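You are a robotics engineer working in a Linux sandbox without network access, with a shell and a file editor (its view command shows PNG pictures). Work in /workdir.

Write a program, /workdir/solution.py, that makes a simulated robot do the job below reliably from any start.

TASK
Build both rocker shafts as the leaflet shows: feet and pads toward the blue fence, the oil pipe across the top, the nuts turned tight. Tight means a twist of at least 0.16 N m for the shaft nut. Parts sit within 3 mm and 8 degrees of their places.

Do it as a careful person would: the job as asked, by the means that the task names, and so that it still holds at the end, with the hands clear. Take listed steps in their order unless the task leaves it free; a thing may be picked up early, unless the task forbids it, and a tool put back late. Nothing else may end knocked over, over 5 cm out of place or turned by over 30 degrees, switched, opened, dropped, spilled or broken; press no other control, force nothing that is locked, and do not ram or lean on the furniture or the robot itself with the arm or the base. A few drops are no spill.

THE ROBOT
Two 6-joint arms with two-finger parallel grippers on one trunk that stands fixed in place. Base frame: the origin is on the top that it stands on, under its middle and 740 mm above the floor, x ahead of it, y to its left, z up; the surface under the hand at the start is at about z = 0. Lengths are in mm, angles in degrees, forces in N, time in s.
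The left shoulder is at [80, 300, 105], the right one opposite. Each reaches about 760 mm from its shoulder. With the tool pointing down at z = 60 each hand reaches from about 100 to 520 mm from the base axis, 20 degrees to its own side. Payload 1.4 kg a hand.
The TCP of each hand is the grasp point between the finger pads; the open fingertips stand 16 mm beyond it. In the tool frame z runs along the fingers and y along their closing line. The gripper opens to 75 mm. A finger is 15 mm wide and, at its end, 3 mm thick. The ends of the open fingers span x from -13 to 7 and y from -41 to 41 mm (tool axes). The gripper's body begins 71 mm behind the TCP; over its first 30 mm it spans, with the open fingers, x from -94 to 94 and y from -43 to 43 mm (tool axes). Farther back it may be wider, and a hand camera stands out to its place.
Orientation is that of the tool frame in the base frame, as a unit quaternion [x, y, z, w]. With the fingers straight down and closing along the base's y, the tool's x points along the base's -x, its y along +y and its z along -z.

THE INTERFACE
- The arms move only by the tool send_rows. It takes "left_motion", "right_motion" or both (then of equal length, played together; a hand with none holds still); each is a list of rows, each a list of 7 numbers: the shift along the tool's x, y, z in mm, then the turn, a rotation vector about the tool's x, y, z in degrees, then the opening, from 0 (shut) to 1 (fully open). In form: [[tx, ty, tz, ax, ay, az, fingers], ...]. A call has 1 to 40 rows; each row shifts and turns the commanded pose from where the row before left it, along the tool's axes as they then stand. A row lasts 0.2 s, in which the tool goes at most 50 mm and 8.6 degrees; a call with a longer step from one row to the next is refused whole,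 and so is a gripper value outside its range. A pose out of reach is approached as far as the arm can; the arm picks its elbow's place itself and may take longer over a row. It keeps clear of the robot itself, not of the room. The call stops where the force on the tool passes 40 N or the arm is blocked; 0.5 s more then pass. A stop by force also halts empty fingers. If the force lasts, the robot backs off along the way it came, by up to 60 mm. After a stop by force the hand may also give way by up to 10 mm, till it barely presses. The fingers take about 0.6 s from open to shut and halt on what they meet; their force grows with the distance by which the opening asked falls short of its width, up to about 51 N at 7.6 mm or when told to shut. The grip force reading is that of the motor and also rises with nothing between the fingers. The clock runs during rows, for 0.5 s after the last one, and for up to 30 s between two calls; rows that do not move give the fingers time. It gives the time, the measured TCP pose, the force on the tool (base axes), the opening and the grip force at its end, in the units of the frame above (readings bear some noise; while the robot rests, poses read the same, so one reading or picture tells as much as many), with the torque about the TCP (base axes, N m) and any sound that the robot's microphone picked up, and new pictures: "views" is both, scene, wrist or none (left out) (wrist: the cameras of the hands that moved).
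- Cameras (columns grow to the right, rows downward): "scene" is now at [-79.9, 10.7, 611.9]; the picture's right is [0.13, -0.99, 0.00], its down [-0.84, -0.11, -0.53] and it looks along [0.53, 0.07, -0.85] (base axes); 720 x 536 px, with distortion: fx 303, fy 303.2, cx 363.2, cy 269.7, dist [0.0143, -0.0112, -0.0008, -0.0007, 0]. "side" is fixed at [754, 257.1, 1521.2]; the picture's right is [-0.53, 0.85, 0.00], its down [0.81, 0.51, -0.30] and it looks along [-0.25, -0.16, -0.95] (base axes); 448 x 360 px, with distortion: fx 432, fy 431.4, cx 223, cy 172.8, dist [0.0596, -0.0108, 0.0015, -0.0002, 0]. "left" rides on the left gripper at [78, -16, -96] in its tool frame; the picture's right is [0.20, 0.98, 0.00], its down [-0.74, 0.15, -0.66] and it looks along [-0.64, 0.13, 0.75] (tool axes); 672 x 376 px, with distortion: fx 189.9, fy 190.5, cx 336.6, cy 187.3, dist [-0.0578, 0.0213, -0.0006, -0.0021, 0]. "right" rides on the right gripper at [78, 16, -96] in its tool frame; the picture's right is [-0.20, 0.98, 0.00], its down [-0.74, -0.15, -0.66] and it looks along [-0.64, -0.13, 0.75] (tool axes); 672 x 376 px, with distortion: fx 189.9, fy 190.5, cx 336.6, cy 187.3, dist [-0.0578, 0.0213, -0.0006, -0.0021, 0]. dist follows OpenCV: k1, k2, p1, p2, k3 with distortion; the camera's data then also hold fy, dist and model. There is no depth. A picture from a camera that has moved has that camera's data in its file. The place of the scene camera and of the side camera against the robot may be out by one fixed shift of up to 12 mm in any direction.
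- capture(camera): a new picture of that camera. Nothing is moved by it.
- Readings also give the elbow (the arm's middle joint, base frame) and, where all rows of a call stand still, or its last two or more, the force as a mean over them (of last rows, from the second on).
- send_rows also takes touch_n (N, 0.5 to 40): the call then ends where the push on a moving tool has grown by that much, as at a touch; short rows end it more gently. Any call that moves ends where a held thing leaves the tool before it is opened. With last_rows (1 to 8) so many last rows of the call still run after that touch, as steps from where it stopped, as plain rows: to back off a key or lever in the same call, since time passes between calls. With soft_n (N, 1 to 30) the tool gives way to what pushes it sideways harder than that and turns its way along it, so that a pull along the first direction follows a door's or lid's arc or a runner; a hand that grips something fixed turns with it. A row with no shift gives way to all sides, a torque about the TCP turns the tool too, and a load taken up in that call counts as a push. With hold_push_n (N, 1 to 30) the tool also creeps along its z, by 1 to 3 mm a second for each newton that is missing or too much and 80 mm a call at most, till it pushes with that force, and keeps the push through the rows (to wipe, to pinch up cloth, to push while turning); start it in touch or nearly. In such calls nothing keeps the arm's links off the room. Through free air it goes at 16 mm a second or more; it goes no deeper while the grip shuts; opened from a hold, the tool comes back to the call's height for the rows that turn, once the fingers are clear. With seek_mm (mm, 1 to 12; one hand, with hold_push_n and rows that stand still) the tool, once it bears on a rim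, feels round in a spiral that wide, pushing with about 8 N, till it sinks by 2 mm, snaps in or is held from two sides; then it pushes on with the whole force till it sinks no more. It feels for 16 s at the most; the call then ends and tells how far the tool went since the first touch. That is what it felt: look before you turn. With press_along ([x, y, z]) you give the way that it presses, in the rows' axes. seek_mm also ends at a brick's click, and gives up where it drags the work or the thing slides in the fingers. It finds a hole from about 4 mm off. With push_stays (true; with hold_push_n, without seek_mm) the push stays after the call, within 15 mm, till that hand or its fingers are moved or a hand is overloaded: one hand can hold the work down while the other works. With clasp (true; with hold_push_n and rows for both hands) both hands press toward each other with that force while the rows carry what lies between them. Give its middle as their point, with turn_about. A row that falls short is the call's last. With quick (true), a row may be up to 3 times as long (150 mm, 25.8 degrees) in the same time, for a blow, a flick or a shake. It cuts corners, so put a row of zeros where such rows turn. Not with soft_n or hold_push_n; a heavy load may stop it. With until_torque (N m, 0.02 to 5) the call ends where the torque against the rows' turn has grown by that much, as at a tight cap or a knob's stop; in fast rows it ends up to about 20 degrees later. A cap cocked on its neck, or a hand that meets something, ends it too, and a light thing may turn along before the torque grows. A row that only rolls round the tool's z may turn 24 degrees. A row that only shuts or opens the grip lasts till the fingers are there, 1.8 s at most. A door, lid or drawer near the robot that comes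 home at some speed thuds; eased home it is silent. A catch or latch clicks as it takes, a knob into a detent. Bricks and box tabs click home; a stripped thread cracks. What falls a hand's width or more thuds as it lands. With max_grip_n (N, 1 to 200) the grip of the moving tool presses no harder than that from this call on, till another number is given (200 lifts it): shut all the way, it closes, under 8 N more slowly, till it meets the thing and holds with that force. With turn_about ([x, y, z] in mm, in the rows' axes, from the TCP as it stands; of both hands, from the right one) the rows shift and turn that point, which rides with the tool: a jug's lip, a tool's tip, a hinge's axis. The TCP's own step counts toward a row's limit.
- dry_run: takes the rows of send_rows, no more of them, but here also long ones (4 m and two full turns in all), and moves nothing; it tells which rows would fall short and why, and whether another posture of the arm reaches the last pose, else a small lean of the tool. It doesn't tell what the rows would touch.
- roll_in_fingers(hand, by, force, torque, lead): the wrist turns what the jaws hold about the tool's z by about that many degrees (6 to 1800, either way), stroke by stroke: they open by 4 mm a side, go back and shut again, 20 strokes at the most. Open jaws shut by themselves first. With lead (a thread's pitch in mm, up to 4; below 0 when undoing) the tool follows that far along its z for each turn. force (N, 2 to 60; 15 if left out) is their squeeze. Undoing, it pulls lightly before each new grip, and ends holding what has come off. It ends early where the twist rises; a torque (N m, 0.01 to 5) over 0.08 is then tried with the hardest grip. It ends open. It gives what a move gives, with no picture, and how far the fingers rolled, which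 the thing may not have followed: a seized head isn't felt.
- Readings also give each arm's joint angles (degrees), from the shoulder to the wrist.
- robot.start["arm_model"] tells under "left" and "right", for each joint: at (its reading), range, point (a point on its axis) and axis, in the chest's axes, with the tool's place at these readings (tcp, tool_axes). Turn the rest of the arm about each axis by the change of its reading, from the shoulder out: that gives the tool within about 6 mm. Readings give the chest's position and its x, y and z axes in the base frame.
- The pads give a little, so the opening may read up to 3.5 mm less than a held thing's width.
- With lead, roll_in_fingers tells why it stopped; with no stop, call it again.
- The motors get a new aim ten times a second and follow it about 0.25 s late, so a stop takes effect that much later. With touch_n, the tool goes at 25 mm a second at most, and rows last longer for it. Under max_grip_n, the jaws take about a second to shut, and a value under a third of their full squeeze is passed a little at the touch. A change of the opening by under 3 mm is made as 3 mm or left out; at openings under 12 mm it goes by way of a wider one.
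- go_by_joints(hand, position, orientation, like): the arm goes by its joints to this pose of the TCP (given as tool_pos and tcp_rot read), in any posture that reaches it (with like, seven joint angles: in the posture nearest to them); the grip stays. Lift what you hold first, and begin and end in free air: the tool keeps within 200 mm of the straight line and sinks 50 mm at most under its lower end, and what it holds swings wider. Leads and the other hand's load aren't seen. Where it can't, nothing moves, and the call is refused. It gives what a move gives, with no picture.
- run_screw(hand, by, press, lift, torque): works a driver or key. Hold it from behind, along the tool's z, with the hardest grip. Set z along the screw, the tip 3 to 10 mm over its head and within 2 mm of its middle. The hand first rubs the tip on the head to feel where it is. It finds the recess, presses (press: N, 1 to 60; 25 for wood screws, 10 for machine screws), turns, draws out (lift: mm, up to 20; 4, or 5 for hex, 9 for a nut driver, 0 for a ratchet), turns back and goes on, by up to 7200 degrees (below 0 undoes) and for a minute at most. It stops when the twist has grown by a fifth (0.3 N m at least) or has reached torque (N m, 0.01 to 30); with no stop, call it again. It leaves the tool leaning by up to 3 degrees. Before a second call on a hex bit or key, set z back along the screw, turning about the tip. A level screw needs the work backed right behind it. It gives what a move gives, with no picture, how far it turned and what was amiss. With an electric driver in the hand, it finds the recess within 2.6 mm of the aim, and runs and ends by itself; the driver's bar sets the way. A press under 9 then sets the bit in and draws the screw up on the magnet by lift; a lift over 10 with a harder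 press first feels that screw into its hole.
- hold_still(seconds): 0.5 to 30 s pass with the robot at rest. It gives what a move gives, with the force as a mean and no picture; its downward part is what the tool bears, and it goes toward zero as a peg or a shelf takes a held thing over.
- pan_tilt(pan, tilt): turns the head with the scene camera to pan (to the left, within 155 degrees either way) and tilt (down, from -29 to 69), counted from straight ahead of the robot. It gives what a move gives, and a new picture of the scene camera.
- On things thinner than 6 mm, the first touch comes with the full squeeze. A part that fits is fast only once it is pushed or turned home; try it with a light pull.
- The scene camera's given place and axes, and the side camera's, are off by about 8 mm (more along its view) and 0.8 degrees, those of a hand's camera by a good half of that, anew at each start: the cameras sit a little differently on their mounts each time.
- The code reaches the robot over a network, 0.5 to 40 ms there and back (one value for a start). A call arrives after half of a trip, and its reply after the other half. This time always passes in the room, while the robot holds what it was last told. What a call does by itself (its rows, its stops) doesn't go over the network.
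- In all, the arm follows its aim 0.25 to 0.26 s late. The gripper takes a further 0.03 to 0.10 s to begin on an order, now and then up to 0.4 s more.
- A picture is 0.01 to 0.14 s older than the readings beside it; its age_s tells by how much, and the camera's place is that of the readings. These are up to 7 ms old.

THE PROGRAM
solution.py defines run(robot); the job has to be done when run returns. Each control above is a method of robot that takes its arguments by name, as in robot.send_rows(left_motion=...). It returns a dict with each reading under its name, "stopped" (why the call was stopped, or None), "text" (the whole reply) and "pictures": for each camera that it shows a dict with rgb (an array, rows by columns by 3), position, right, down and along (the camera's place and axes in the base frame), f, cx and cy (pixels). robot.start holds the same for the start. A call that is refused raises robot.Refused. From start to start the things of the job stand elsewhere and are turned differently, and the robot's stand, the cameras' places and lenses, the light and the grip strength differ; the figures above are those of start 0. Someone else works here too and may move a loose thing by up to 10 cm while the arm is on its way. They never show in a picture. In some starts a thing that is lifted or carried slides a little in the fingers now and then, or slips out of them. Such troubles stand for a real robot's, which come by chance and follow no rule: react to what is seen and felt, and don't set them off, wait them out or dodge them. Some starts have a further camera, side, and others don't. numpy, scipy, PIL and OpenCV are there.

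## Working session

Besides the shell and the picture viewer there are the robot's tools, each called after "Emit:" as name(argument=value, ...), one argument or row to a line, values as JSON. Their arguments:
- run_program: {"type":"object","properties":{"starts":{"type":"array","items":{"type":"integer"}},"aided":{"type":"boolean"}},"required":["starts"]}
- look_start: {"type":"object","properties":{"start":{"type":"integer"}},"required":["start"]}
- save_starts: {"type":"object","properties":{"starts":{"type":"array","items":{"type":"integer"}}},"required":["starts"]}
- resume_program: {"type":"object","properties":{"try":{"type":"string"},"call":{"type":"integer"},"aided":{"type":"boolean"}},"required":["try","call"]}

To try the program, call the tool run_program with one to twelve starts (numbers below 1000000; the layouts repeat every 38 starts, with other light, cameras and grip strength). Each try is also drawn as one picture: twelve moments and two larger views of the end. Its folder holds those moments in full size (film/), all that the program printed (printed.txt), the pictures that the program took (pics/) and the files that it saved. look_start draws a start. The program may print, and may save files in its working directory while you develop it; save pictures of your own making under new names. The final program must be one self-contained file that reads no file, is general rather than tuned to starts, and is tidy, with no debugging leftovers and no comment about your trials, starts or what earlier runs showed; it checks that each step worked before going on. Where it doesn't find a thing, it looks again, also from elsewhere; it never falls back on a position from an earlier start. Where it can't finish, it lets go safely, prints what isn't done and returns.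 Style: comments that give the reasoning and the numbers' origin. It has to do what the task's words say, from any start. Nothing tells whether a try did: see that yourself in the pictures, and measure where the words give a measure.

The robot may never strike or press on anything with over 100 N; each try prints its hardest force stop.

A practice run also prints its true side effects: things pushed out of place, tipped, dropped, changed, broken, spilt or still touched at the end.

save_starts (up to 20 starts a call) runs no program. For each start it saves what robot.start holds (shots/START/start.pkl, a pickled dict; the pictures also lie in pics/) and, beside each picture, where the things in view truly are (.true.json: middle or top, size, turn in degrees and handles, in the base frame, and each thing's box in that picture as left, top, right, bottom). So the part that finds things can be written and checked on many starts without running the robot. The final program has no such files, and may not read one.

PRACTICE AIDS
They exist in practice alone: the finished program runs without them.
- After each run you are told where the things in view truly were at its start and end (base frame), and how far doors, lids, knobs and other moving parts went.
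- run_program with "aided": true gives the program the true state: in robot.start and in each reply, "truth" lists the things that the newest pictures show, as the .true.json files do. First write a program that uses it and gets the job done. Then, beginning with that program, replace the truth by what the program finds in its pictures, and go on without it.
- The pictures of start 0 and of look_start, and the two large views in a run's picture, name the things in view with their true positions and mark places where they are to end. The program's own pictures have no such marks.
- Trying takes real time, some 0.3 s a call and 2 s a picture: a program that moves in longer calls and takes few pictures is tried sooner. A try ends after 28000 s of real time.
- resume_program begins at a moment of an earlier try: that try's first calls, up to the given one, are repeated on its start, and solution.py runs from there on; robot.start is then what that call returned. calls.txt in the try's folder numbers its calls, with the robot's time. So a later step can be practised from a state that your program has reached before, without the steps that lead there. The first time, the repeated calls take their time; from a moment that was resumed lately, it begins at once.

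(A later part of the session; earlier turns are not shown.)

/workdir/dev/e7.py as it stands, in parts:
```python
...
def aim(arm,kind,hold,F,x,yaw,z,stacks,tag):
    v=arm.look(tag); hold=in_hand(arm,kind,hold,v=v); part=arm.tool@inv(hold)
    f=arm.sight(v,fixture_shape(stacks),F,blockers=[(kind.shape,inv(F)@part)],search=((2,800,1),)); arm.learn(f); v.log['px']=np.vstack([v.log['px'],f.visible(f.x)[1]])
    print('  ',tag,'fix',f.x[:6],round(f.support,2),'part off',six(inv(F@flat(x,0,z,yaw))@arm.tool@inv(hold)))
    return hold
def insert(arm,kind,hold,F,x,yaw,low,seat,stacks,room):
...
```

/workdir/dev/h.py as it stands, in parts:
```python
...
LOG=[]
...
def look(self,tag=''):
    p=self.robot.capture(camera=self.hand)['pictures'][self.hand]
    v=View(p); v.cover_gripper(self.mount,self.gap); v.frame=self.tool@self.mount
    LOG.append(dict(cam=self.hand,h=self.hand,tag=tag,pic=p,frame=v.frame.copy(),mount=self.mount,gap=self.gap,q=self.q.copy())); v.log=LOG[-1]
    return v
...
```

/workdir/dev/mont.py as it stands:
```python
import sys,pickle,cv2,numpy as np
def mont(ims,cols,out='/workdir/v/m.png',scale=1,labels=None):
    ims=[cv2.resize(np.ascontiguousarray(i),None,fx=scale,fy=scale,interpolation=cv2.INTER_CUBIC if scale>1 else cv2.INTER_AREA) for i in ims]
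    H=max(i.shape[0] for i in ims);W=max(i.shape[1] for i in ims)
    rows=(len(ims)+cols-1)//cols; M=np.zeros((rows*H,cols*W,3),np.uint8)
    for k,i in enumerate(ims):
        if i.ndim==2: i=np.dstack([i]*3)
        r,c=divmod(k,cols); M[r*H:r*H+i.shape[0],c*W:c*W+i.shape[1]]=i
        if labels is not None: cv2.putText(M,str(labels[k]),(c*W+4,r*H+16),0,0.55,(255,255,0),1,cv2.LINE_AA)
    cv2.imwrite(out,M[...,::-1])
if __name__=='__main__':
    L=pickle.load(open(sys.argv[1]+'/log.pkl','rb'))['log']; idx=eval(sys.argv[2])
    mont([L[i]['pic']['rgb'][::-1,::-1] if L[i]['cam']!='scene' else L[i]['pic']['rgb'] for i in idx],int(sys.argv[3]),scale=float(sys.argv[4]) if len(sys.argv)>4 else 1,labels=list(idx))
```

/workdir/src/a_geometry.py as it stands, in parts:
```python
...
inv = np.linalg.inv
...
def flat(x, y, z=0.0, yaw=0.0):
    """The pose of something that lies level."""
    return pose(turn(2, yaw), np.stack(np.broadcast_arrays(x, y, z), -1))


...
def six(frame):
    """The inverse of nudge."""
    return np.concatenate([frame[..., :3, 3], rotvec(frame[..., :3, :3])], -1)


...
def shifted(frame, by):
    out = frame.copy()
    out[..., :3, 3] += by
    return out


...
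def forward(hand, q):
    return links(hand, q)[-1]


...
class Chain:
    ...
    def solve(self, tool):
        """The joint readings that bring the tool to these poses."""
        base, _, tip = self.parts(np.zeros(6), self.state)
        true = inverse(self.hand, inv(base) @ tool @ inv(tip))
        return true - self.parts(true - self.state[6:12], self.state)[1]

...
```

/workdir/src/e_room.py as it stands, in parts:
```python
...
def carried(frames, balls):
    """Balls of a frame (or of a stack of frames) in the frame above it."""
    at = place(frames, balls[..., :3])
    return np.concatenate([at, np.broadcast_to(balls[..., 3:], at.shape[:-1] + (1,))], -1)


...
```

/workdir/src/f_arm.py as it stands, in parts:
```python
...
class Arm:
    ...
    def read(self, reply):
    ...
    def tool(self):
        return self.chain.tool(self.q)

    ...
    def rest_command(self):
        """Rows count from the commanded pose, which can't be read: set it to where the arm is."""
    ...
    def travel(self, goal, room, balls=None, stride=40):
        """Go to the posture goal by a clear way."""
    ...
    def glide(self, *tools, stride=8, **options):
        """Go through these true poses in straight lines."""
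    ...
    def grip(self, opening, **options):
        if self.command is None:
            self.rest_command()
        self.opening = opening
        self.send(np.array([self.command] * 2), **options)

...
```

```bash
cd /workdir && cat src/e_room.py src/f_arm.py
```

```text
# ----------------------------------------------------------------------------
# The room: what the arms must keep clear of, and ways through it.
# ----------------------------------------------------------------------------
def block(frame, x0, x1, y0, y1, top, radius=0.0):
    """Something that stands on the bench: a rectangle of the frame, widened by radius."""
    x, y, _ = place(frame, np.array([[(x0 + x1) / 2, (y0 + y1) / 2, 0]]))[0]
    yaw = np.radians(yaw_of(frame))
    return (x, y, np.cos(yaw), np.sin(yaw), (x1 - x0) / 2, (y1 - y0) / 2, radius, top)


def post(x, y, radius, top):
    return (x, y, 1.0, 0.0, 0.0, 0.0, radius, top)


def block_gaps(blocks, balls):
    """The distance from the nearest block for each of balls[..., (x, y, z, radius)]."""
    x, y, z, size = (np.ascontiguousarray(balls[..., k], np.float32) for k in range(4))
    gaps = np.full(x.shape, 99.0, np.float32)
    if not x.size:
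        return gaps
    low, high, lowest = [(v - size).min() for v in (x, y)], [(v + size).max() for v in (x, y)], (z - size).min()
    for bx, by, cos, sin, half_x, half_y, radius, top in np.array(blocks, np.float32):
        reach = half_x + half_y + radius + 40
        if lowest > top + 40 or not (low[0] - reach < bx < high[0] + reach
                                     and low[1] - reach < by < high[1] + reach):
            continue
        u = np.abs((x - bx) * cos + (y - by) * sin) - half_x
        v = np.abs((y - by) * cos - (x - bx) * sin) - half_y
        side = np.hypot(np.maximum(u, 0), np.maximum(v, 0)) + np.minimum(np.maximum(u, v), 0) - radius
        above = z - top
        gaps = np.minimum(gaps, np.hypot(np.maximum(side, 0), np.maximum(above, 0))
                          + np.minimum(np.maximum(side, above), 0) - size)
    return gaps


def finger_balls(gap):
    """Both fingers as small balls (x, y, z, radius) along their edges, in the tool frame."""
    balls = []
    for z in (14.5, 8, 1, -7, -16, -25, -34, -43, -52, -62):
        thick = np.interp(-z, [*-FINGER_Z, 52], [*FINGER_THICK, 28]) - 1.5
        back = np.interp(-z, [*-FINGER_Z, 70], [*FINGER_BACK, -90]) + 1.5
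        face = FINGER_FACE - 1
        section = [(face, thick), (back, 1.5 + 0.05 * (16 - z))]
        if z < 5:
            section += [(face, 1.5), ((face + back) / 2, 0.5 * thick + 2)]
        if z < -20:
            section += [(face, thick / 2), (0.75 * face + 0.25 * back, 0.75 * thick + 1),
                        (0.25 * face + 0.75 * back, 0.25 * thick + 3)]
        balls += [(x, side * (gap / 2 + y), z, 1.5) for x, y in section for side in (-1, 1)]
    return np.array(balls)


def body_balls(hand):
    """The gripper's body (x from -94 to 8, y within 43, from z = -71 back), camera and wrist."""
    camera = nominal_mount(hand)[:3, 3]
    balls = [(x, y, -84, 14) for x in (-80, -61, -43, -24, -6) for y in (-30, -10, 10, 30)]
    balls += [(x, y, -76, 10) for x in (-20, -2) for y in (-56, 56)]
    balls += [(-44.5, 0, z, r) for z, r in ((-122, 48), (-150, 38), (-175, 38))]
    balls += [(*camera, 21)] + [(x, camera[1] * x / 78, -108, 13) for x in (18, 38, 58)]
    return np.array(balls, float)


def carried(frames, balls):
    """Balls of a frame (or of a stack of frames) in the frame above it."""
    at = place(frames, balls[..., :3])
    return np.concatenate([at, np.broadcast_to(balls[..., 3:], at.shape[:-1] + (1,))], -1)


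def segment_gaps(a, b, balls):
    """The distances of balls[n, m] from the segments a[n] to b[n]."""
    along, offset = (b - a)[:, None], balls[..., :3] - a[:, None]
    share = np.clip((offset * along).sum(-1) / (along ** 2).sum(-1), 0, 1)
    return norm(offset - share[..., None] * along, axis=-1) - balls[..., 3]


MAST = [post(0, 0, 32, 700), post(0, 0, 48, 75)]


class Room:
    """Blocks on the bench. big(points) tells the level distance from the large things round it."""

    def __init__(self, blocks, big=None):
        self.blocks, self.big = list(blocks), big

    def gaps(self, balls, bench=True):
        gaps = block_gaps(self.blocks, balls)
        if self.big is not None:
            gaps = np.minimum(gaps, self.big(balls))
        return np.minimum(gaps, balls[..., 2] - balls[..., 3]) if bench else gaps

    def bulk(self, chain, q):
        """How far the gripper's body and the arm keep from the room and from the robot."""
        shoulder, elbow, wrist, pivot, tool, base = chain.links(q)
        body = carried(tool, body_balls(chain.hand))
        arm = [np.c_[a + t * (b - a), np.full(len(a), r)] for a, b, r, shares in (
            (shoulder, elbow, 45, (0.4, 0.7, 1)), (elbow, wrist, 42, (0.25, 0.5, 0.75, 1)),
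            (wrist, pivot, 38, (0.5, 1))) for t in shares]
        every = np.concatenate([body, np.stack(arm, 1)], 1)
        other = post(*BASE[OTHER[chain.hand]][:2], 75, 450)     # it is parked, upright
        own = np.minimum(block_gaps([post(*BASE[chain.hand][:2], 48, 140)], body),
                         segment_gaps(shoulder, elbow, body) - 36)
        return np.minimum(np.minimum(self.gaps(carried(base, every)),
                                     block_gaps(MAST + [other], every)).min(1), own.min(1))

    def tips(self, chain, tool, balls, bench=True):
        """How far the fingers, or what they hold, keep from the room and from the robot."""
        balls = carried(tool, balls)
        robot = MAST + [post(*base[:2], 48, 140) for base in BASE.values()]
        own = carried(inv(chain.links(np.zeros(6))[-1]), balls)
        return np.minimum(self.gaps(balls, bench), block_gaps(robot, own)).min(-1)

    def clearance(self, chain, q, balls):
        return np.minimum(self.bulk(chain, q), self.tips(chain, chain.tool(q), balls))


def joint_line(a, b, step):
    steps = int(norm((b - a) * JOINT_TRAVEL) / step) + 1
    return a + (b - a) * np.arange(steps + 1)[:, None] / steps


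def find_way(room, chain, start, goal, balls, margin=22.0):
    """Joint postures from start to goal with clear straight joint moves between them, or None.

    Near an end that is itself closer than the margin, the way need only open out from it.
    """
    ends = np.array([start, goal])
    end_gaps = room.clearance(chain, ends, balls)

    def clear(a, b):
        line = joint_line(a, b, 12)
        apart = norm((line[:, None] - ends) * JOINT_TRAVEL, axis=2)
        need = np.minimum((end_gaps - 1 + 0.12 * np.maximum(apart - 15, 0)).min(1), margin)
        return leeway(line).min() > min(0, leeway(ends).min() - 1) and all((room.clearance(chain, line[part], balls) >= need[part]).all()
                   for part in (slice(2, None, 4), slice(None)))

    if clear(start, goal):
        return [start, goal]
    # Stops on the way: the ends raised and drawn in, and postures scattered round the direct line.
    draw = np.random.default_rng(0)
    stops = [q + (0, -back, back - lift - fold, fold, 0, 0) for q in (start, (start + goal) / 2, goal)
             for back in (0, 12, 28) for lift in (0, 10, 22, 38) for fold in (0, -15)]
    stops += list(start + draw.random((160, 1)) * (goal - start) + (0, -12, -5, -5, 0, 0)
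                  + draw.normal(size=(160, 6)) * (22, 20, 20, 18, 15, 25))
    stops = np.clip(stops, JOINT_LOW + (3, 45, 28, 3, 3, 3), JOINT_HIGH - 3)
    stops = stops[(room.clearance(chain, stops, balls) > margin + 4) & (leeway(stops) > 2)]
    nodes = np.vstack([ends, stops])
    lengths = norm((nodes[:, None] - nodes) * JOINT_TRAVEL, axis=2) + 40
    lengths[0, 1] = lengths[1, 0] = np.inf
    checked = set()
    for _ in range(400):   # the shortest way so far is checked, and blocked legs are struck out
        total, before = dijkstra(lengths, indices=0, return_predecessors=True)
        if not np.isfinite(total[1]):
            break
        way = [1]
        while way[-1]:
            way.append(before[way[-1]])
        for leg in zip(way, way[1:]):
            if leg not in checked and not clear(nodes[leg[0]], nodes[leg[1]]):
                lengths[leg] = lengths[leg[::-1]] = np.inf
                break
            checked.add(leg)
        else:
            return list(nodes[way[::-1]])
    return None


def fixture_blocks(fixture):
    """The plate, the fence with the ribs behind it (as steps) and the blocks under the shafts."""
    x0, x1, y0, y1, _, top = FENCE
    return ([block(fixture, *PLATE[:4], 16), block(fixture, x0, x1, y0, y1, top)]
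            + [block(fixture, x0, x1, y0, y, z) for y, z in ((46, 125), (57, 92), (68, 58))]
            + [block(fixture, x + BLOCK[0], x + BLOCK[1], *BLOCK[2:4], SEAT_Z) for x in SHAFT_X])


def shaft_blocks(fixture, x):
    return [block(fixture, x, x, 0, 0, SHOULDER_Z, SHAFT_RADIUS),
            block(fixture, x, x, 0, 0, STUD_TOP, STUD_RADIUS + 1)]


# ----------------------------------------------------------------------------
# One arm: moves that allow for its joints' friction, and pictures that correct its readings.
# ----------------------------------------------------------------------------
class Trouble(Exception):
    """A step didn't work out; the caller looks again and tries anew."""


FULL_GAP = 75.0
BACKLASH = np.array([0.2, 0.04, 0.03, 0.04, 0.05, 0.03])    # degrees each way, seen in pictures


class Arm:
    def __init__(self, robot, hand):
        self.robot, self.hand, self.chain = robot, hand, Chain(hand)
        self.mount = nominal_mount(hand)
        self.opening = FULL_GAP
        self.play, self.motors = np.zeros(6), None
        self.read(robot.start)
        self.command = None     # the commanded joints; unknown at first and after a stop

    def read(self, reply):
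        rot = Rotation.from_quat(reply[self.hand + "_tcp_rot"]).as_matrix()
        motors = inverse(self.hand, pose(rot, reply[self.hand + "_tool_pos"]))
        if self.motors is not None:
            self.play = np.clip(self.play + motors - self.motors, -BACKLASH, BACKLASH)
            self.chain.moved(norm((motors - self.motors) * JOINT_TRAVEL))
        self.motors, self.q = motors, motors - self.play
        self.gap = reply[self.hand + "_finger_gap"]
        self.force = np.array(reply[self.hand + "_wrist_force"])
        self.torque = np.array(reply[self.hand + "_wrist_torque"])

    @property
    def tool(self):
        return self.chain.tool(self.q)

    def band(self, q):
        """By how much a joint trails its command (degrees): friction, which grows with its load."""
        return (np.array([0.5, 0.4, 0.5, 0.55, 0.75, 0.8])
                + np.array([0, 0.9, 0.6, 8, 0, 0]) * np.abs(gravity_levers(self.hand, q)))

    def rest_command(self):
        """Rows count from the commanded pose, which can't be read: set it to where the arm is."""
        tool = forward(self.hand, np.clip(self.motors, JOINT_LOW + 1, JOINT_HIGH - 1))
        like = [*self.motors[:2], 0.0, *self.motors[2:]]
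        self.command = inverse(self.hand, tool)
        self.read(self.robot.go_by_joints(
            hand=self.hand, position=tool[:3, 3].tolist(), like=[float(a) for a in like],
            orientation=Rotation.from_matrix(tool[:3, :3]).as_quat().tolist()))

    def send(self, commands, **options):
        """One row for each set of commanded joints."""
        commands = np.clip(commands, JOINT_LOW + 0.1, JOINT_HIGH - 0.1)
        poses = forward(self.hand, np.vstack([self.command, commands]))
        rows = np.c_[six(inv(poses[:-1]) @ poses[1:]), np.full(len(commands), self.opening / FULL_GAP)]
        for first in range(0, len(rows), 40):
            reply = self.robot.send_rows(**{self.hand + "_motion": rows[first:first + 40].tolist()},
                                         **options)
            self.read(reply)
            if reply["stopped"]:
                self.rest_command()
                raise Trouble("the %s arm was stopped: %s" % (self.hand, reply["stopped"]))
        self.command = commands[-1]

    def follow(self, postures, stride, push=0.0, **options):
        """Go through closely spaced postures at stride mm a row, easing in and out.

        Each joint's command leads by its friction band, in the way that it has to move.
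        """
        if self.command is None:
            self.rest_command()
        postures = np.vstack([self.q, postures])
        moves = six(inv(forward(self.hand, postures[:-1])) @ forward(self.hand, postures[1:]))
        # A row may turn 8.6 degrees and go 50 mm; 5.5 mm for a degree leaves room for the lead.
        way = np.r_[0, np.cumsum(np.maximum(norm(moves[:, :3], axis=1), 7 * norm(moves[:, 3:], axis=1)))]
        count = int(way[-1] / stride) + 2
        speeds = np.minimum(1, np.minimum(np.arange(count) + 1, count - np.arange(count)) / 2.2)
        marks = np.cumsum(speeds) / speeds.sum() * way[-1]
        stations = np.array([np.interp(marks, way, joint) for joint in postures.T]).T
        at, command, commands = self.q.copy(), self.command.copy(), []
        for station, band in zip(stations, self.band(stations) + BACKLASH):
            moving = np.abs(station - at) * JOINT_TRAVEL > 0.4
            command = np.where(moving, station + band * np.sign(station - at), command)
            at = np.where(moving, station, at)
            commands.append(command)
        self.send(self.split(commands), **options)

    def split(self, commands):
        """Halve the rows that are too long for the robot."""
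        commands = np.vstack([self.command, commands])
        while True:
            poses = forward(self.hand, commands)
            moves = six(inv(poses[:-1]) @ poses[1:])
            long = np.flatnonzero((norm(moves[:, :3], axis=1) > 49) | (norm(moves[:, 3:], axis=1) > 8.5))
            if not len(long):
                return commands[1:]
            commands = np.insert(commands, long + 1, (commands[long] + commands[long + 1]) / 2, 0)

    def travel(self, goal, room, balls=None, stride=40):
        """Go to the posture goal by a clear way."""
        fingers = finger_balls(self.gap)
        balls = fingers if balls is None else np.vstack([fingers, balls])
        for margin in (25, 12):
            way = find_way(room, self.chain, self.q, goal, balls, margin)
            if way is not None:
                return self.follow(np.vstack([joint_line(a, b, 8)[1:] for a, b in zip(way, way[1:])]), stride)
        raise Trouble("no clear way for the %s arm" % self.hand)

    def glide(self, *tools, stride=8, **options):
        """Go through these true poses in straight lines."""
        poses = [self.tool]
        for tool in tools:
            poses += list(between(poses[-1], tool, int(norm(six(inv(poses[-1]) @ tool)) / 3) + 1))
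        postures = self.chain.solve(np.array(poses[1:]))
        if leeway(postures).min() < min(-1.0, leeway(self.q) - 1):
            raise Trouble("the %s arm can't reach there" % self.hand)
        self.follow(postures, stride, **options)

    def settle(self, tool, within=0.7, tries=6):
        """Nudge each joint through its friction till the tool is at this pose. In free air only."""
        for _ in range(tries):
            off = six(inv(self.tool) @ tool)
            if norm(off[:3]) < within and norm(off[3:]) < 0.7:
                break
            need = self.chain.solve(tool) - self.q
            way, band = np.sign(need), self.band(self.q)
            lead = np.maximum((self.command - self.motors) * way, 0.75 * band)
            moving = np.abs(need) * JOINT_TRAVEL > 0.35 * within
            slack = BACKLASH - self.play * way
            self.send(self.split([np.where(moving, self.motors + need + way * (lead + slack),
                                           self.motors + 0.7 * (self.command - self.motors))]))
        return norm(six(inv(self.tool) @ tool)[:3])

    def grip(self, opening, **options):
        if self.command is None:
            self.rest_command()
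        self.opening = opening
        self.send(np.array([self.command] * 2), **options)

    def look(self):
        """A picture of the hand camera, placed by what is known of the arm so far."""
        view = View(self.robot.capture(camera=self.hand)["pictures"][self.hand])
        view.cover_gripper(self.mount, self.gap)
        view.frame = self.tool @ self.mount
        return view

    def sight(self, view, shape, frame, free=(1e-3, 1e-3, 1e-3), blockers=(), search=None):
        """Fit a shape that lies at about frame, with this spread of x, y and yaw."""
        tool, prior = self.tool, np.zeros((9, 9))
        prior[:6, :6], prior[6:, 6:] = self.chain.doubt(self.q), np.diag(np.square(free))
        fit = Fit(view, shape, lambda x: inv(tool @ nudge(x[..., :6]) @ self.mount) @ frame
                  @ flat(x[..., 6], x[..., 7], 0, x[..., 8]), prior, blockers)
        if search:
            fit.search(search)
        return fit.refine()

    def learn(self, fit):
        """Correct the arm by a fit from sight; gives the shape's pose."""
        self.chain.learn(self.q, fit.x[:6], fit.covariance()[:6, :6])
        fit.view.frame = self.tool @ self.mount
        return fit.view.frame @ fit.frame_of(fit.x)
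```

```bash
cd /workdir && cat dev/h.py dev/e7.py dev/sh.py dev/lib.py dev/mk2.sh; cat runs/012_start0/printed.txt; ls runs/012_start0 runs/012_start0/film
```

```text
import pickle,time
np.set_printoptions(suppress=True,linewidth=170,precision=2)
LOG=[]
_look=Arm.look
def look(self,tag=''):
    p=self.robot.capture(camera=self.hand)['pictures'][self.hand]
    v=View(p); v.cover_gripper(self.mount,self.gap); v.frame=self.tool@self.mount
    LOG.append(dict(cam=self.hand,h=self.hand,tag=tag,pic=p,frame=v.frame.copy(),mount=self.mount,gap=self.gap,q=self.q.copy())); v.log=LOG[-1]
    return v
Arm.look=look
def save(**k): pickle.dump(dict(log=LOG,**k),open('log.pkl','wb'))
PARK=np.array([100.,-10,100,85,0,0])
def calibrate(arm,F,room,n=5):
    rng=np.random.default_rng(1); N=8000; shape=fixture_shape()
    T=pose(attitude(yaw_of(F)+90+rng.uniform(-110,110,N),rng.uniform(0,55,N)),place(F,np.c_[rng.uniform(-300,300,N),rng.uniform(-260,40,N),rng.uniform(80,290,N)]))
    q=arm.chain.solve(T); ok=leeway(q)>5; T,q=T[ok],q[ok]; C=T@arm.mount
    P=place(inv(C)@F,np.array([[x,y,z] for x in(-120,0,110) for y,z in((-40,10),(31,145),(31,10),(0,80))],float)); u,v=P[...,0]/P[...,2],P[...,1]/P[...,2]
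    vis=((P[...,2]>20)&(np.abs(u)<1.6)&(np.abs(v)<0.92)&~((v>-0.05)&(np.abs(u)<0.7))).mean(1)
    ok=(vis>0.65)&(norm(P.mean(1),axis=1)<330)&(place(inv(F),C[:,:3,3])[:,1]<10); q=q[ok]
    q=q[room.clearance(arm.chain,q,finger_balls(75))>45][:120]; done=[]
    for k in range(n):
        i=np.argmax([np.trace(arm.chain.doubt(x)[:3,:3]) for x in q]) if k else np.argmin(norm((q-np.median(q,0))*JOINT_TRAVEL,axis=1))
        arm.travel(q[i],room); v=arm.look('cal')
        f=arm.sight(v,shape,F,search=((6,4000,1.2),(4,2000,0.5),(2.5,1500,0.25),(1.5,1000,0.1)) if k==0 else ((3,1000,1.2),(1.5,600,0.4)))
        done.append((round(f.support,2),round(norm(f.x[:3]),1)))
        if f.support>0.5: arm.learn(f)
    print(arm.hand,np.array(done).tolist())
def setup(robot,hands=('left','right'),extra=()):
    F,sup=find_fixture(View(robot.start['pictures']['scene'])); arms={h:Arm(robot,h) for h in SIDE}
    fixed=fixture_blocks(F)+shaft_blocks(F,-65)+shaft_blocks(F,65)+[block(F,-700,-150,200,400,300),block(F,380,900,300,500,130)]
    room=Room(fixed+[post(300,0,900,30)])
    for h,a in arms.items():
        a.mount,_=fit_mount(View(robot.start['pictures'][h]),h,75); a.travel(PARK*[SIDE[h],1,1,1,1,1],room)
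    for h in hands:
        calibrate(arms[h],F,room)
        if h!=hands[-1]: arms[h].travel(PARK*[SIDE[h],1,1,1,1,1],room)
    return F,arms,room,Room(fixed)
TOE={PEDESTAL:5,INLET:3,EXHAUST:3,WASHER:-5,SLEEVE:6,PIPE:9,NUT:4}
def holds(kind):
    out=[];w=[]
    for x,y,heading,play,width in kind.grips:
        for dh in (np.arange(-180,180,15.) if play==180 else np.linspace(-play,play,5) if play else [0]):
            for pitch in (20,25,30,35,40,45):
                R=attitude(heading+dh,pitch); corner=np.array([x,y,TOE[kind]])-(8-0.22*pitch)*turn(2,heading+dh)[:,0]
                out.append(pose(R,corner-R@(5.7,0,16))); w.append((width,heading+dh,pitch))
    return np.array(out),np.array(w)
def in_hand(arm,kind,hold,tag='held',v=None):
    v=v or arm.look(tag); C=inv(hold@arm.mount); mid=pose(at=(0,0,kind.height/2))
    f=Fit(v,kind.shape,lambda x:C@mid@nudge(x)@inv(mid),[3,3,3,3,3,3.]).search(((3,1500,1),(1.5,1000,0.4))).refine()
    v.log['px']=f.visible(f.x)[1]
    print('  in hand',f.x,'sup',round(f.support,2),'sd',np.sqrt(np.diag(f.covariance())))
    return inv(arm.mount@f.frame_of(f.x))
def pick(arm,kind,P,hold,width,room,bare):
    arm.travel(arm.chain.solve(shifted(P@hold,(0,0,45))),room); arm.grip(min(75,width+22))
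    v=arm.look('hover'); f=arm.sight(v,kind.shape,P,(6,6,20 if kind is NUT else 4),search=((3,3000,1.2),(1.5,1500,0.4))); P=arm.learn(f); v.log['px']=f.visible(f.x)[1]
    print(kind.name,'hover',f.x,round(f.support,2))
    arm.glide(shifted(P@hold,(0,0,20)),P@hold)
    v=arm.look('grasp'); f=arm.sight(v,kind.shape,P,(1.5,1.5,2),search=((1.5,1000,1),)); P=arm.learn(f); v.log['px']=f.visible(f.x)[1]
    print('  grasp',f.x,round(f.support,2),'off',six(inv(P@hold)@arm.tool))
    hold=inv(P)@arm.tool; arm.grip(0); print('  gap',arm.gap)
    arm.glide(shifted(arm.tool,(0,0,45))); return in_hand(arm,kind,hold)
def choose(arm,kind,P,F,x,bare):
    H,w=holds(kind); best=None
    yaws=np.arange(0,360,15.) if kind.period==0 else np.arange(0,360,kind.period)
    q=arm.chain.solve(P@H); a=np.minimum(leeway(q),leeway(arm.chain.solve(shifted(P@H,(0,0,45)))))
    for i in np.flatnonzero(a>3):
        if bare.clearance(arm.chain,q[i][None],finger_balls(w[i,0]+22))[0]<1.5: continue
        for yaw in yaws:
            if kind.period==0 and abs(wrap(yaw+w[i,1]-(70 if arm.hand=='left' else 110)))>25: continue
            zs=np.arange(186,30,-3.); T=F@flat(x,0,zs,yaw)@H[i]; qq=arm.chain.solve(T); m=leeway(qq).min()
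            if m<2: continue
            ok=(bare.bulk(arm.chain,qq)>6)&(bare.tips(arm.chain,T,finger_balls(w[i,0]+5))>1.5); ok[-1]=False; k=np.argmin(ok)
            if k==0: continue
            sc=min(m,a[i],8)-0.2*zs[k-1]-0.1*w[i,2]
            if best is None or sc>best[0]: best=(sc,H[i],w[i],yaw,zs[k-1])
    print(kind.name,'plan',best[2:],round(best[0],1)); return best[1:]
def aim(arm,kind,hold,F,x,yaw,z,stacks,tag):
    v=arm.look(tag); hold=in_hand(arm,kind,hold,v=v); part=arm.tool@inv(hold)
    f=arm.sight(v,fixture_shape(stacks),F,blockers=[(kind.shape,inv(F)@part)],search=((2,800,1),)); arm.learn(f); v.log['px']=np.vstack([v.log['px'],f.visible(f.x)[1]])
    print('  ',tag,'fix',f.x[:6],round(f.support,2),'part off',six(inv(F@flat(x,0,z,yaw))@arm.tool@inv(hold)))
    return hold
def insert(arm,kind,hold,F,x,yaw,low,seat,stacks,room):
    at=lambda z:F@flat(x,0,z,yaw)@hold
    arm.travel(arm.chain.solve(at(186)),room,carried(inv(hold),kind.balls))
    hold=aim(arm,kind,hold,F,x,yaw,186,stacks,'above'); arm.glide(at(180),at(148))
    hold=aim(arm,kind,hold,F,x,yaw,148,stacks,'stud'); low=max(low,seat)
    for z in (136,low):
        arm.glide(at(z),stride=4 if z>130 else 8); print('   down',z,six(inv(F@flat(x,0,z,yaw))@arm.tool@inv(hold)),arm.force)
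    hold=aim(arm,kind,hold,F,x,yaw,low,stacks,'low')
    arm.grip(arm.gap+8); arm.look('released'); arm.glide(shifted(arm.tool,(0,0,190-low))); arm.grip(75); arm.look('after')
def run(robot):
    F,arms,room,bare=setup(robot,('left','right')); stacks=[34,34]
    try:
      for h,kind,P,k in (('right',PEDESTAL,flat(278,-341,0,-13),1),('right',WASHER,flat(446,-252,12,0),1),('left',EXHAUST,flat(272,248,0,47.7),1),('right',SLEEVE,flat(367,-163,0,0),1)):
        a=arms[h]; o=arms[OTHER[h]]
        if abs(o.q[0])<90: o.travel(PARK*[SIDE[o.hand],1,1,1,1,1],room)
        hold,w,yaw,low=choose(a,kind,P,F,SHAFT_X[k],bare)
        hold=pick(a,kind,P,hold,w[0],room,bare); insert(a,kind,hold,F,SHAFT_X[k],yaw,low,stacks[k],stacks,room); stacks[k]+=kind.height
    finally: save(F=F)
# show logged pictures: sh.py run "[idx]" cols scale [crop]
from lib import *
L=pickle.load(open(sys.argv[1]+'/log.pkl','rb'))['log']
if len(sys.argv)<3: print([(i,l['tag']) for i,l in enumerate(L)]); sys.exit()
idx=eval(sys.argv[2]); sc=float(sys.argv[4]); x0,x1,y0,y1=eval(sys.argv[5]) if len(sys.argv)>5 else (0,720,0,536); ims=[]
for i in idx:
    l=L[i]; im=l['pic']['rgb']; px=l.get('px',np.zeros((0,2)))
    if l['cam']!='scene': im=im[::-1,::-1]; px=np.array([671,375])-px
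    ims.append(draw(im[y0:y1,x0:x1],px-[x0,y0],sc))
mont(ims,int(sys.argv[3]),labels=[f"{i} {L[i]['tag']}" for i in idx])
import glob,pickle,json,sys,time
for _f in sorted(glob.glob('/workdir/src/[a-y]_*.py')): exec(compile(open(_f).read(),_f,'exec'))
sys.path.insert(0,'/workdir/dev')
from mont import mont
from edge import draw
np.set_printoptions(suppress=True,linewidth=170,precision=2)
def start(s): return pickle.load(open(f'/workdir/shots/{s}/start.pkl','rb'))
ALLT=pickle.load(open('/workdir/dev/allt.pkl','rb'))
class FakeRobot:
    def __init__(s,start): s.start=start
def put(arm,pic,lag=None):
    """set an offline arm to the posture at which the picture was taken"""
    v=View(pic); m=inverse(arm.hand,v.frame@inv(nominal_mount(arm.hand))); arm.chain.moved(norm((m-arm.motors)*JOINT_TRAVEL)); arm.motors=m
    arm.play=BACKLASH*np.clip((lag-m)/0.5,-1,1) if lag is not None else 0*m; arm.q=m-arm.play
    v.cover_gripper(arm.mount,arm.gap); v.frame=arm.tool@arm.mount; return v
#!/bin/bash
cat /workdir/src/[a-y]_*.py "$@" > /workdir/solution.py
left [[0.78, 4.0], [0.78, 2.2], [0.73, 2.0], [0.7, 2.5], [0.77, 0.2]]
right [[0.77, 8.0], [0.72, 3.3], [0.77, 1.6], [0.77, 1.8], [0.74, 0.3]]
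pedestal plan (array([34., 72., 45.]), np.int64(0), np.float64(63.0)) -9.1
pedestal hover [-0.86 -0.28 -1.06  0.09  0.07 -0.04  1.76 -1.89 -0.01] 0.72
  grasp [-0.14  0.41  0.1  -0.06 -0.01  0.07  0.38 -0.45  0.36] 0.72 off [-0.94  2.47  1.3  -0.19  0.05  0.77]
  gap 32.5
  in hand [-1.81  2.31  0.24 -0.93  0.79 -3.68] sup 0.78 sd [0.67 1.17 0.22 0.55 0.74 1.45]
  in hand [-0.21  0.02 -0.1  -0.2   0.48 -2.12] sup 0.74 sd [0.59 1.22 0.22 0.59 0.77 1.34]
   above fix [ 0.81  0.39  0.44 -0.08 -0.05 -0.02] 0.63 part off [-1.23 -5.26 -8.54 -1.69 -0.62 -0.16]
  in hand [-0.25  0.43 -0.81 -3.24  1.35 -0.57] sup 0.74 sd [0.57 1.32 0.21 0.54 0.7  1.4 ]
   stud fix [ 0.21  0.07  0.43 -0.   -0.02 -0.05] 0.66 part off [ 1.    0.71 -4.4  -3.86  0.5  -0.8 ]
   down 136 [ 0.52  0.89 -2.65 -0.43 -0.32  0.16] [4.2 5.2 1.6]
   down 63.0 [ 2.69  4.45 16.57  3.74 -1.57 -0.49] [0.3 2.1 0.4]
  in hand [-1.29 -3.97  3.52  0.51 -1.19 -0.35] sup 0.74 sd [0.65 1.38 0.14 0.57 0.83 1.63]
   low fix [-2.22  0.88  0.32 -0.09 -0.08  0.02] 0.34 part off [ 0.93  2.13 21.39  4.34 -2.7  -0.81]
washer plan (array([ 32., -75.,  45.]), np.float64(165.0), np.float64(72.0)) -10.9
washer hover [-0.5   0.02 -0.65 -0.03  0.01  0.05  1.59 -0.66  0.  ] 0.84
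  grasp [-0.07 -0.14 -0.56  0.01 -0.02  0.    0.63 -0.74  0.  ] 0.87 off [ 2.25 -1.17 -1.07  0.1  -0.03 -0.58]
  gap 29.9
  in hand [-1.02  0.87  1.08  2.04  0.19 -0.  ] sup 0.89 sd [0.8  2.74 0.43 0.78 1.11 3.  ]
  in hand [ 0.91  0.31  0.01  1.06 -1.2  -0.  ] sup 0.86 sd [0.86 2.77 0.35 0.78 1.12 3.  ]
   above fix [ 1.33  1.34  0.78 -0.04 -0.09  0.02] 0.71 part off [ 4.16  2.64 -5.53  1.17 -0.8   0.27]
  in hand [-0.37  0.42 -0.48 -0.04  0.08  0.  ] sup 0.82 sd [0.87 2.78 0.32 0.8  1.13 3.  ]
   stud fix [ 0.32 -0.43 -0.11  0.18  0.07  0.02] 0.68 part off [-0.54  0.88 -3.49  0.2   0.82  0.15]
   down 136 [ 0.92  0.01  8.12 -0.49 -0.58  0.28] [-1.5  5.2  4.8]
   down 72.0 [ 2.02 -2.87 57.65 -5.25 -4.2  -0.58] [-18.6  -4.1  24.3]
  in hand [-0.47 -1.05  6.79  2.65  1.01 -0.  ] sup 0.8 sd [2.79 2.95 0.21 0.76 1.11 3.  ]
   low fix [-0.07  0.71 -2.05 -0.26 -0.16  0.11] 0.49 part off [ 1.31 -1.45 65.74 -2.68 -3.47 -0.39]
exhaust rocker plan (array([34., 25., 35.]), np.int64(0), np.float64(84.0)) -12.3
exhaust rocker hover [-0.19 -0.01 -0.2   0.04  0.06 -0.04 -0.76 -0.97  0.23] 0.84
  grasp [-0.4   0.13 -0.63  0.    0.04 -0.02  0.22  0.13 -0.11] 0.79 off [-1.43  0.56 -1.24 -0.38 -0.07 -0.02]
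  gap 33.0
  in hand [-0.52  0.49  0.61 -0.92  0.14 -2.65] sup 0.69 sd [1.06 0.69 0.46 0.84 0.53 0.9 ]
  in hand [-0.79 -0.54  0.39 -1.35 -0.07  0.16] sup 0.65 sd [1.07 0.79 0.47 0.86 0.54 0.92]
   above fix [ 0.02 -1.   -1.63 -0.05 -0.07  0.14] 0.68 part off [-5.41 -5.51 -9.63 -3.07  1.55  0.91]
  in hand [-1.78 -0.66 -0.09 -2.    2.1   1.61] sup 0.65 sd [1.14 0.79 0.48 0.82 0.48 0.93]
   stud fix [-0.14 -0.77 -0.27 -0.01 -0.11 -0.06] 0.69 part off [-6.59 -5.08  1.91 -2.39  2.91  1.94]
   down 136 [-6.08 -4.58 13.18 -0.52 -0.02  0.3 ] [ 0.5 -0.1  8.4]
   down 84.0 [ 1.1   0.91 47.05  3.23 -3.59 -0.04] [-5.8 10.7 20.3]
  in hand [ 2.51  0.71  3.17 -7.89  2.67  1.97] sup 0.33 sd [1.74 1.37 0.55 1.25 0.7  2.16]
   low fix [ 0.62  0.38  1.54  0.1  -0.24 -0.19] 0.42 part off [ 3.46  1.03 48.92 -4.8  -1.28  1.79]
sleeve plan (array([ 28., -45.,  45.]), np.float64(135.0), np.float64(60.0)) -8.5
sleeve hover [-0.91  0.01 -0.93  0.   -0.03 -0.    2.09 -1.66  0.  ] 0.86
  grasp [-0.38 -0.19 -0.61  0.01 -0.05 -0.01  0.77 -0.16  0.  ] 0.8 off [-0.7  -1.83 -0.45  0.37  0.1  -0.26]
  gap 26.5
  in hand [-2.15  0.45  0.75  1.33  4.98 -0.  ] sup 0.88 sd [0.86 1.08 0.23 0.93 0.98 3.  ]
  in hand [ 0.19 -0.2  -0.07  0.96 -0.82 -0.  ] sup 0.83 sd [0.9  1.17 0.17 0.97 1.02 3.  ]
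   above fix [ 1.64  1.15  0.94 -0.13  0.05  0.15] 0.63 part off [ -1.48   6.44 -12.76   2.24   0.58   0.5 ]
  in hand [-0.47  1.12  0.02 -0.28  1.17 -0.  ] sup 0.84 sd [0.89 1.13 0.16 0.93 0.98 3.  ]
   stud fix [-0.47 -0.76  0.29  0.18 -0.13  0.05] 0.6 part off [-1.   -2.4  11.31 -1.41  0.01 -0.42]
   down 136 [-0.16 -1.73 22.63 -0.77 -2.49 -0.24] [-1.7  2.5  8.3]
   down 76 [ 5.27 -3.38 51.33 -1.9  -5.71 -0.8 ] [-14.7  -4.8  21.8]
  in hand [-1.49  1.1   4.56 -2.8   0.7  -0.  ] sup 0.69 sd [1.09 1.3  0.16 1.   1.08 3.  ]
   low fix [-0.4   0.5  -1.88  0.01 -0.15 -0.09] 0.52 part off [ 2.55 -1.53 57.14 -4.86 -5.04 -0.92]
runs/012_start0:
calls.txt
film
film.png
log.pkl
pics
printed.txt
solution.py

runs/012_start0/film:
00_0s.png
01_11s.png
02_32s.png
03_43s.png
04_60s.png
05_74s.png
06_93s.png
07_106s.png
08_123s.png
09_140s.png
10_171s.png
11_190s.png
```

```bash
cd /workdir/dev && python3 sh.py ../runs/012_start0; cat ../runs/012_start0/calls.txt | sed -n 1,200p | cut -c1-150 | tail -130
```

```text
[(0, 'cal'), (1, 'cal'), (2, 'cal'), (3, 'cal'), (4, 'cal'), (5, 'cal'), (6, 'cal'), (7, 'cal'), (8, 'cal'), (9, 'cal'), (10, 'hover'), (11, 'grasp'), (12, 'held'), (13, 'above'), (14, 'stud'), (15, 'low'), (16, 'released'), (17, 'after'), (18, 'hover'), (19, 'grasp'), (20, 'held'), (21, 'above'), (22, 'stud'), (23, 'low'), (24, 'released'), (25, 'after'), (26, 'hover'), (27, 'grasp'), (28, 'held'), (29, 'above'), (30, 'stud'), (31, 'low'), (32, 'released'), (33, 'after'), (34, 'hover'), (35, 'grasp'), (36, 'held'), (37, 'above'), (38, 'stud'), (39, 'low'), (40, 'released'), (41, 'after')]
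1 1.2 s go_by_joints
2 5.5 s send_rows
3 6.3 s go_by_joints
4 10.6 s send_rows
5 15.4 s send_rows
6 15.4 s capture
7 17.8 s send_rows
8 17.8 s capture
9 22.6 s send_rows
10 22.6 s capture
11 26.6 s send_rows
12 26.6 s capture
13 31.7 s send_rows
14 31.7 s capture
15 36.9 s send_rows
16 42.7 s send_rows
17 42.7 s capture
18 46.5 s send_rows
19 46.5 s capture
20 50.5 s send_rows
21 50.5 s capture
22 55.2 s send_rows
23 55.2 s capture
24 59.8 s send_rows
25 59.8 s capture
26 62.9 s send_rows
27 64.0 s send_rows
28 64.0 s capture
29 66.0 s send_rows
30 66.1 s capture
31 67.2 s send_rows
32 69.2 s send_rows
33 69.2 s capture
34 73.7 s send_rows
35 73.7 s capture
36 75.8 s send_rows
37 75.8 s capture
38 78.2 s send_rows
39 80.7 s send_rows
40 80.7 s capture
41 81.9 s send_rows
42 82.0 s capture
43 85.9 s send_rows
44 87.0 s send_rows
45 87.0 s capture
46 93.1 s send_rows
47 94.2 s send_rows
48 94.2 s capture
49 96.2 s send_rows
50 96.2 s capture
51 97.9 s send_rows
52 99.9 s send_rows
53 99.9 s capture
54 103.8 s send_rows
55 103.8 s capture
56 105.8 s send_rows
57 105.8 s capture
58 107.2 s send_rows
59 109.7 s send_rows
60 109.8 s capture
61 111.0 s send_rows
62 111.0 s capture
63 114.7 s send_rows
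64 116.0 s send_rows
65 116.0 s capture
66 122.9 s send_rows
67 126.4 s send_rows
68 127.5 s send_rows
69 127.5 s capture
70 129.5 s send_rows
71 129.5 s capture
72 131.2 s send_rows
73 133.1 s send_rows
74 133.1 s capture
75 140.5 s send_rows
76 140.5 s capture
77 142.9 s send_rows
78 142.9 s capture
79 145.3 s send_rows
80 147.8 s send_rows
81 147.9 s capture
82 149.1 s send_rows
83 149.1 s capture
84 152.8 s send_rows
85 154.8 s send_rows
86 154.8 s capture
87 161.5 s send_rows
88 166.5 s send_rows
89 167.7 s send_rows
90 167.7 s capture
91 169.7 s send_rows
92 169.7 s capture
93 171.0 s send_rows
94 172.9 s send_rows
95 173.0 s capture
96 176.3 s send_rows
97 176.3 s capture
98 178.5 s send_rows
99 178.5 s capture
100 180.5 s send_rows
101 183.5 s send_rows
102 183.5 s capture
103 184.7 s send_rows
104 184.7 s capture
105 188.4 s send_rows
106 189.8 s send_rows
107 189.8 s capture
```

View /workdir/runs/012_start0/film.png

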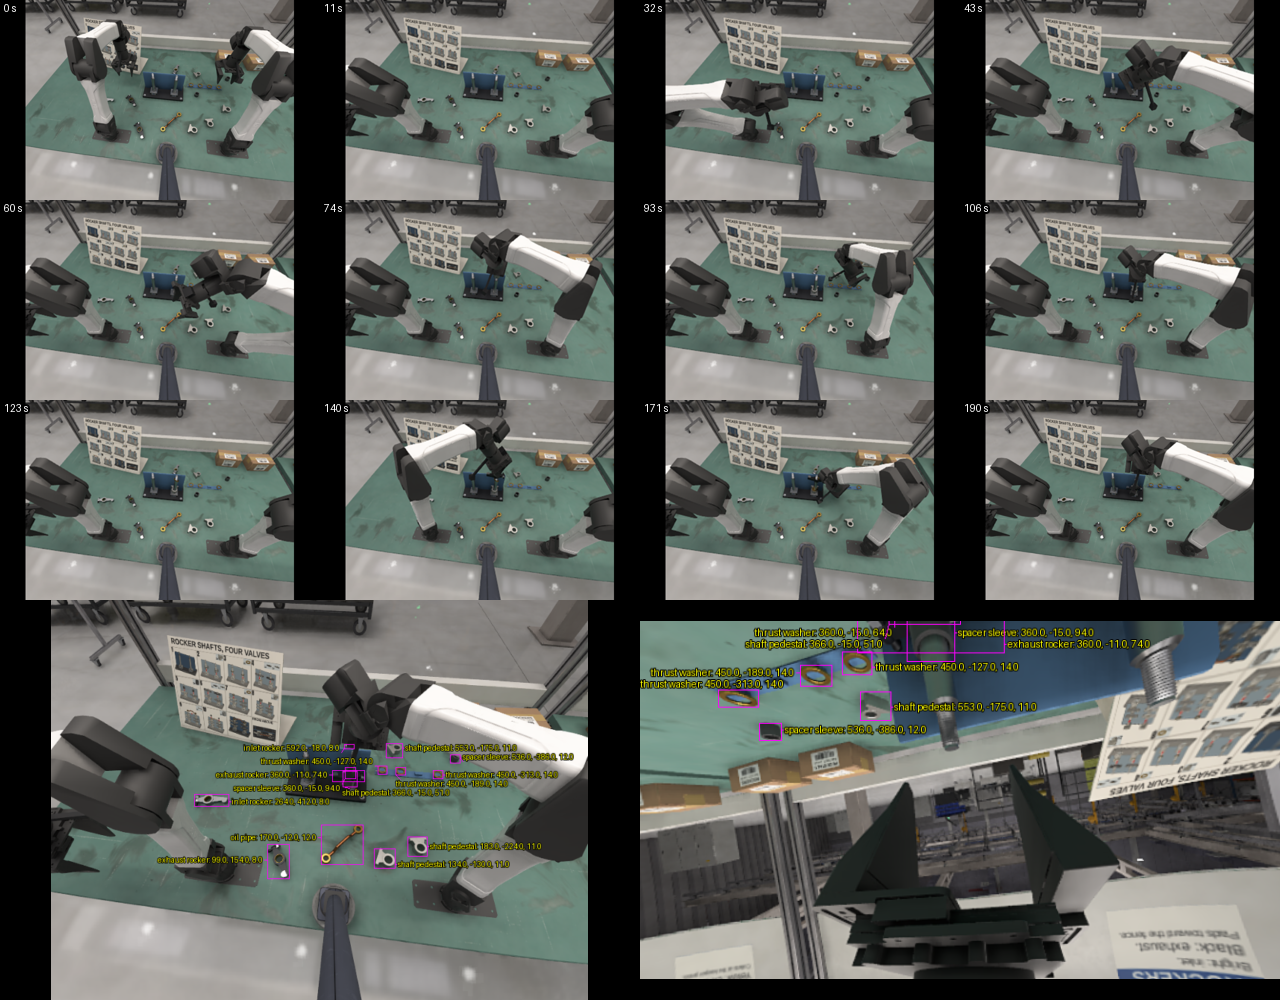

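```bash
cd /workdir/dev && python3 sh.py ../runs/012_start0 "[13,14,15,16,21,22,23,24,29,30,31,32,37,38,39,40]" 4 1.2 "(190,480,60,330)"
```

```text
(no output)
```

View /workdir/v/m.png

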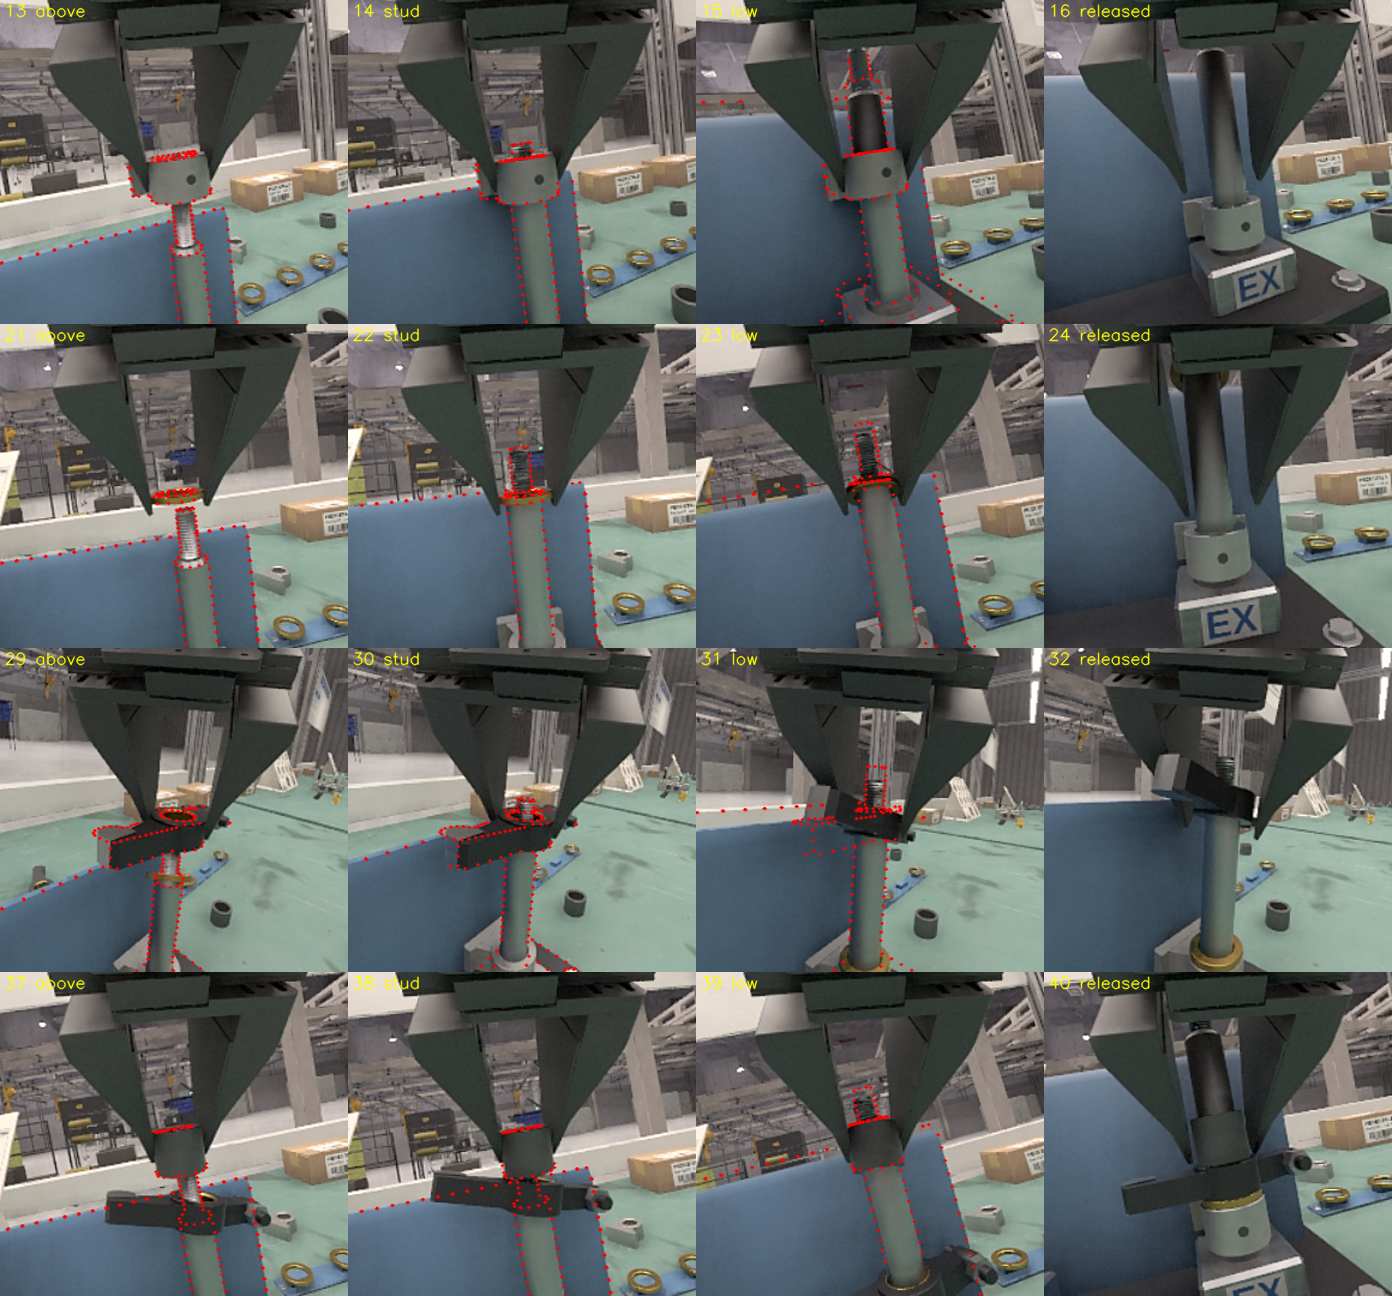

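```bash
cd /workdir && cat >> dev/h.py <<'EOF'

CALLS=[]
class Spy:
    def __init__(s,robot): s.r=robot; s.start=robot.start; s.Refused=robot.Refused; s.n=0
    def __getattr__(s,name):
        def call(**k):
            out=getattr(s.r,name)(**k); s.n+=name!='dry_run'
            CALLS.append(dict(n=s.n,name=name,args=k,out={a:b for a,b in out.items() if a!='pictures'})); return out
        return call
_send=Arm.send
def send(self,commands,**o):
    try: _send(self,commands,**o)
    finally: CALLS[-1].update(h=self.hand,cmds=np.array(commands),motors=self.motors.copy())
Arm.send=send
def save(**k): pickle.dump(dict(log=LOG,calls=CALLS,**k),open('log.pkl','wb'))
EOF
python3 - <<'EOF'
s=open('/workdir/dev/e7.py').read()
a=s.index('def insert'); 
s=s[:a]+'''def insert(arm,kind,hold,F,x,yaw,low,seat,stacks,room):
    at=lambda z:F@flat(x,0,z,yaw)@hold
    off=lambda z:six(inv(F@flat(x,0,z,yaw))@arm.tool@inv(hold))
    arm.travel(arm.chain.solve(at(186)),room,carried(inv(hold),kind.balls)); print('   lag',arm.command-arm.motors,arm.q)
    hold=aim(arm,kind,hold,F,x,yaw,186,stacks,'above'); arm.glide(at(180),at(150),stride=5); print('   lag',arm.command-arm.motors)
    hold=aim(arm,kind,hold,F,x,yaw,150,stacks,'stud'); low=max(low,seat)
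    down=(arm.tool[:3,:3].T@[0,0,-1]); down=(forward(arm.hand,arm.motors)[:3,:3].T@[0,0,-1]) if 0 else down
    r=arm.robot.send_rows(**{arm.hand+'_motion':[[0]*7]*5},hold_push_n=4,seek_mm=6,press_along=down.tolist()); arm.read(r); print(r['text'][:600]); print('   seek',off(0),arm.force)
    arm.rest_command()
    hold=aim(arm,kind,hold,F,x,yaw,low,stacks,'low')
    arm.grip(arm.gap+8); arm.look('released'); arm.glide(shifted(arm.tool,(0,0,186-off(0)[2]))); arm.grip(75); arm.look('after')
'''+s[s.index('def run'):].replace("F,arms,room,bare=setup","robot=Spy(robot); F,arms,room,bare=setup")
open('/workdir/dev/e8.py','w').write(s)
EOF
dev/mk2.sh dev/h.py dev/e8.py
```

```text
(no output)
```

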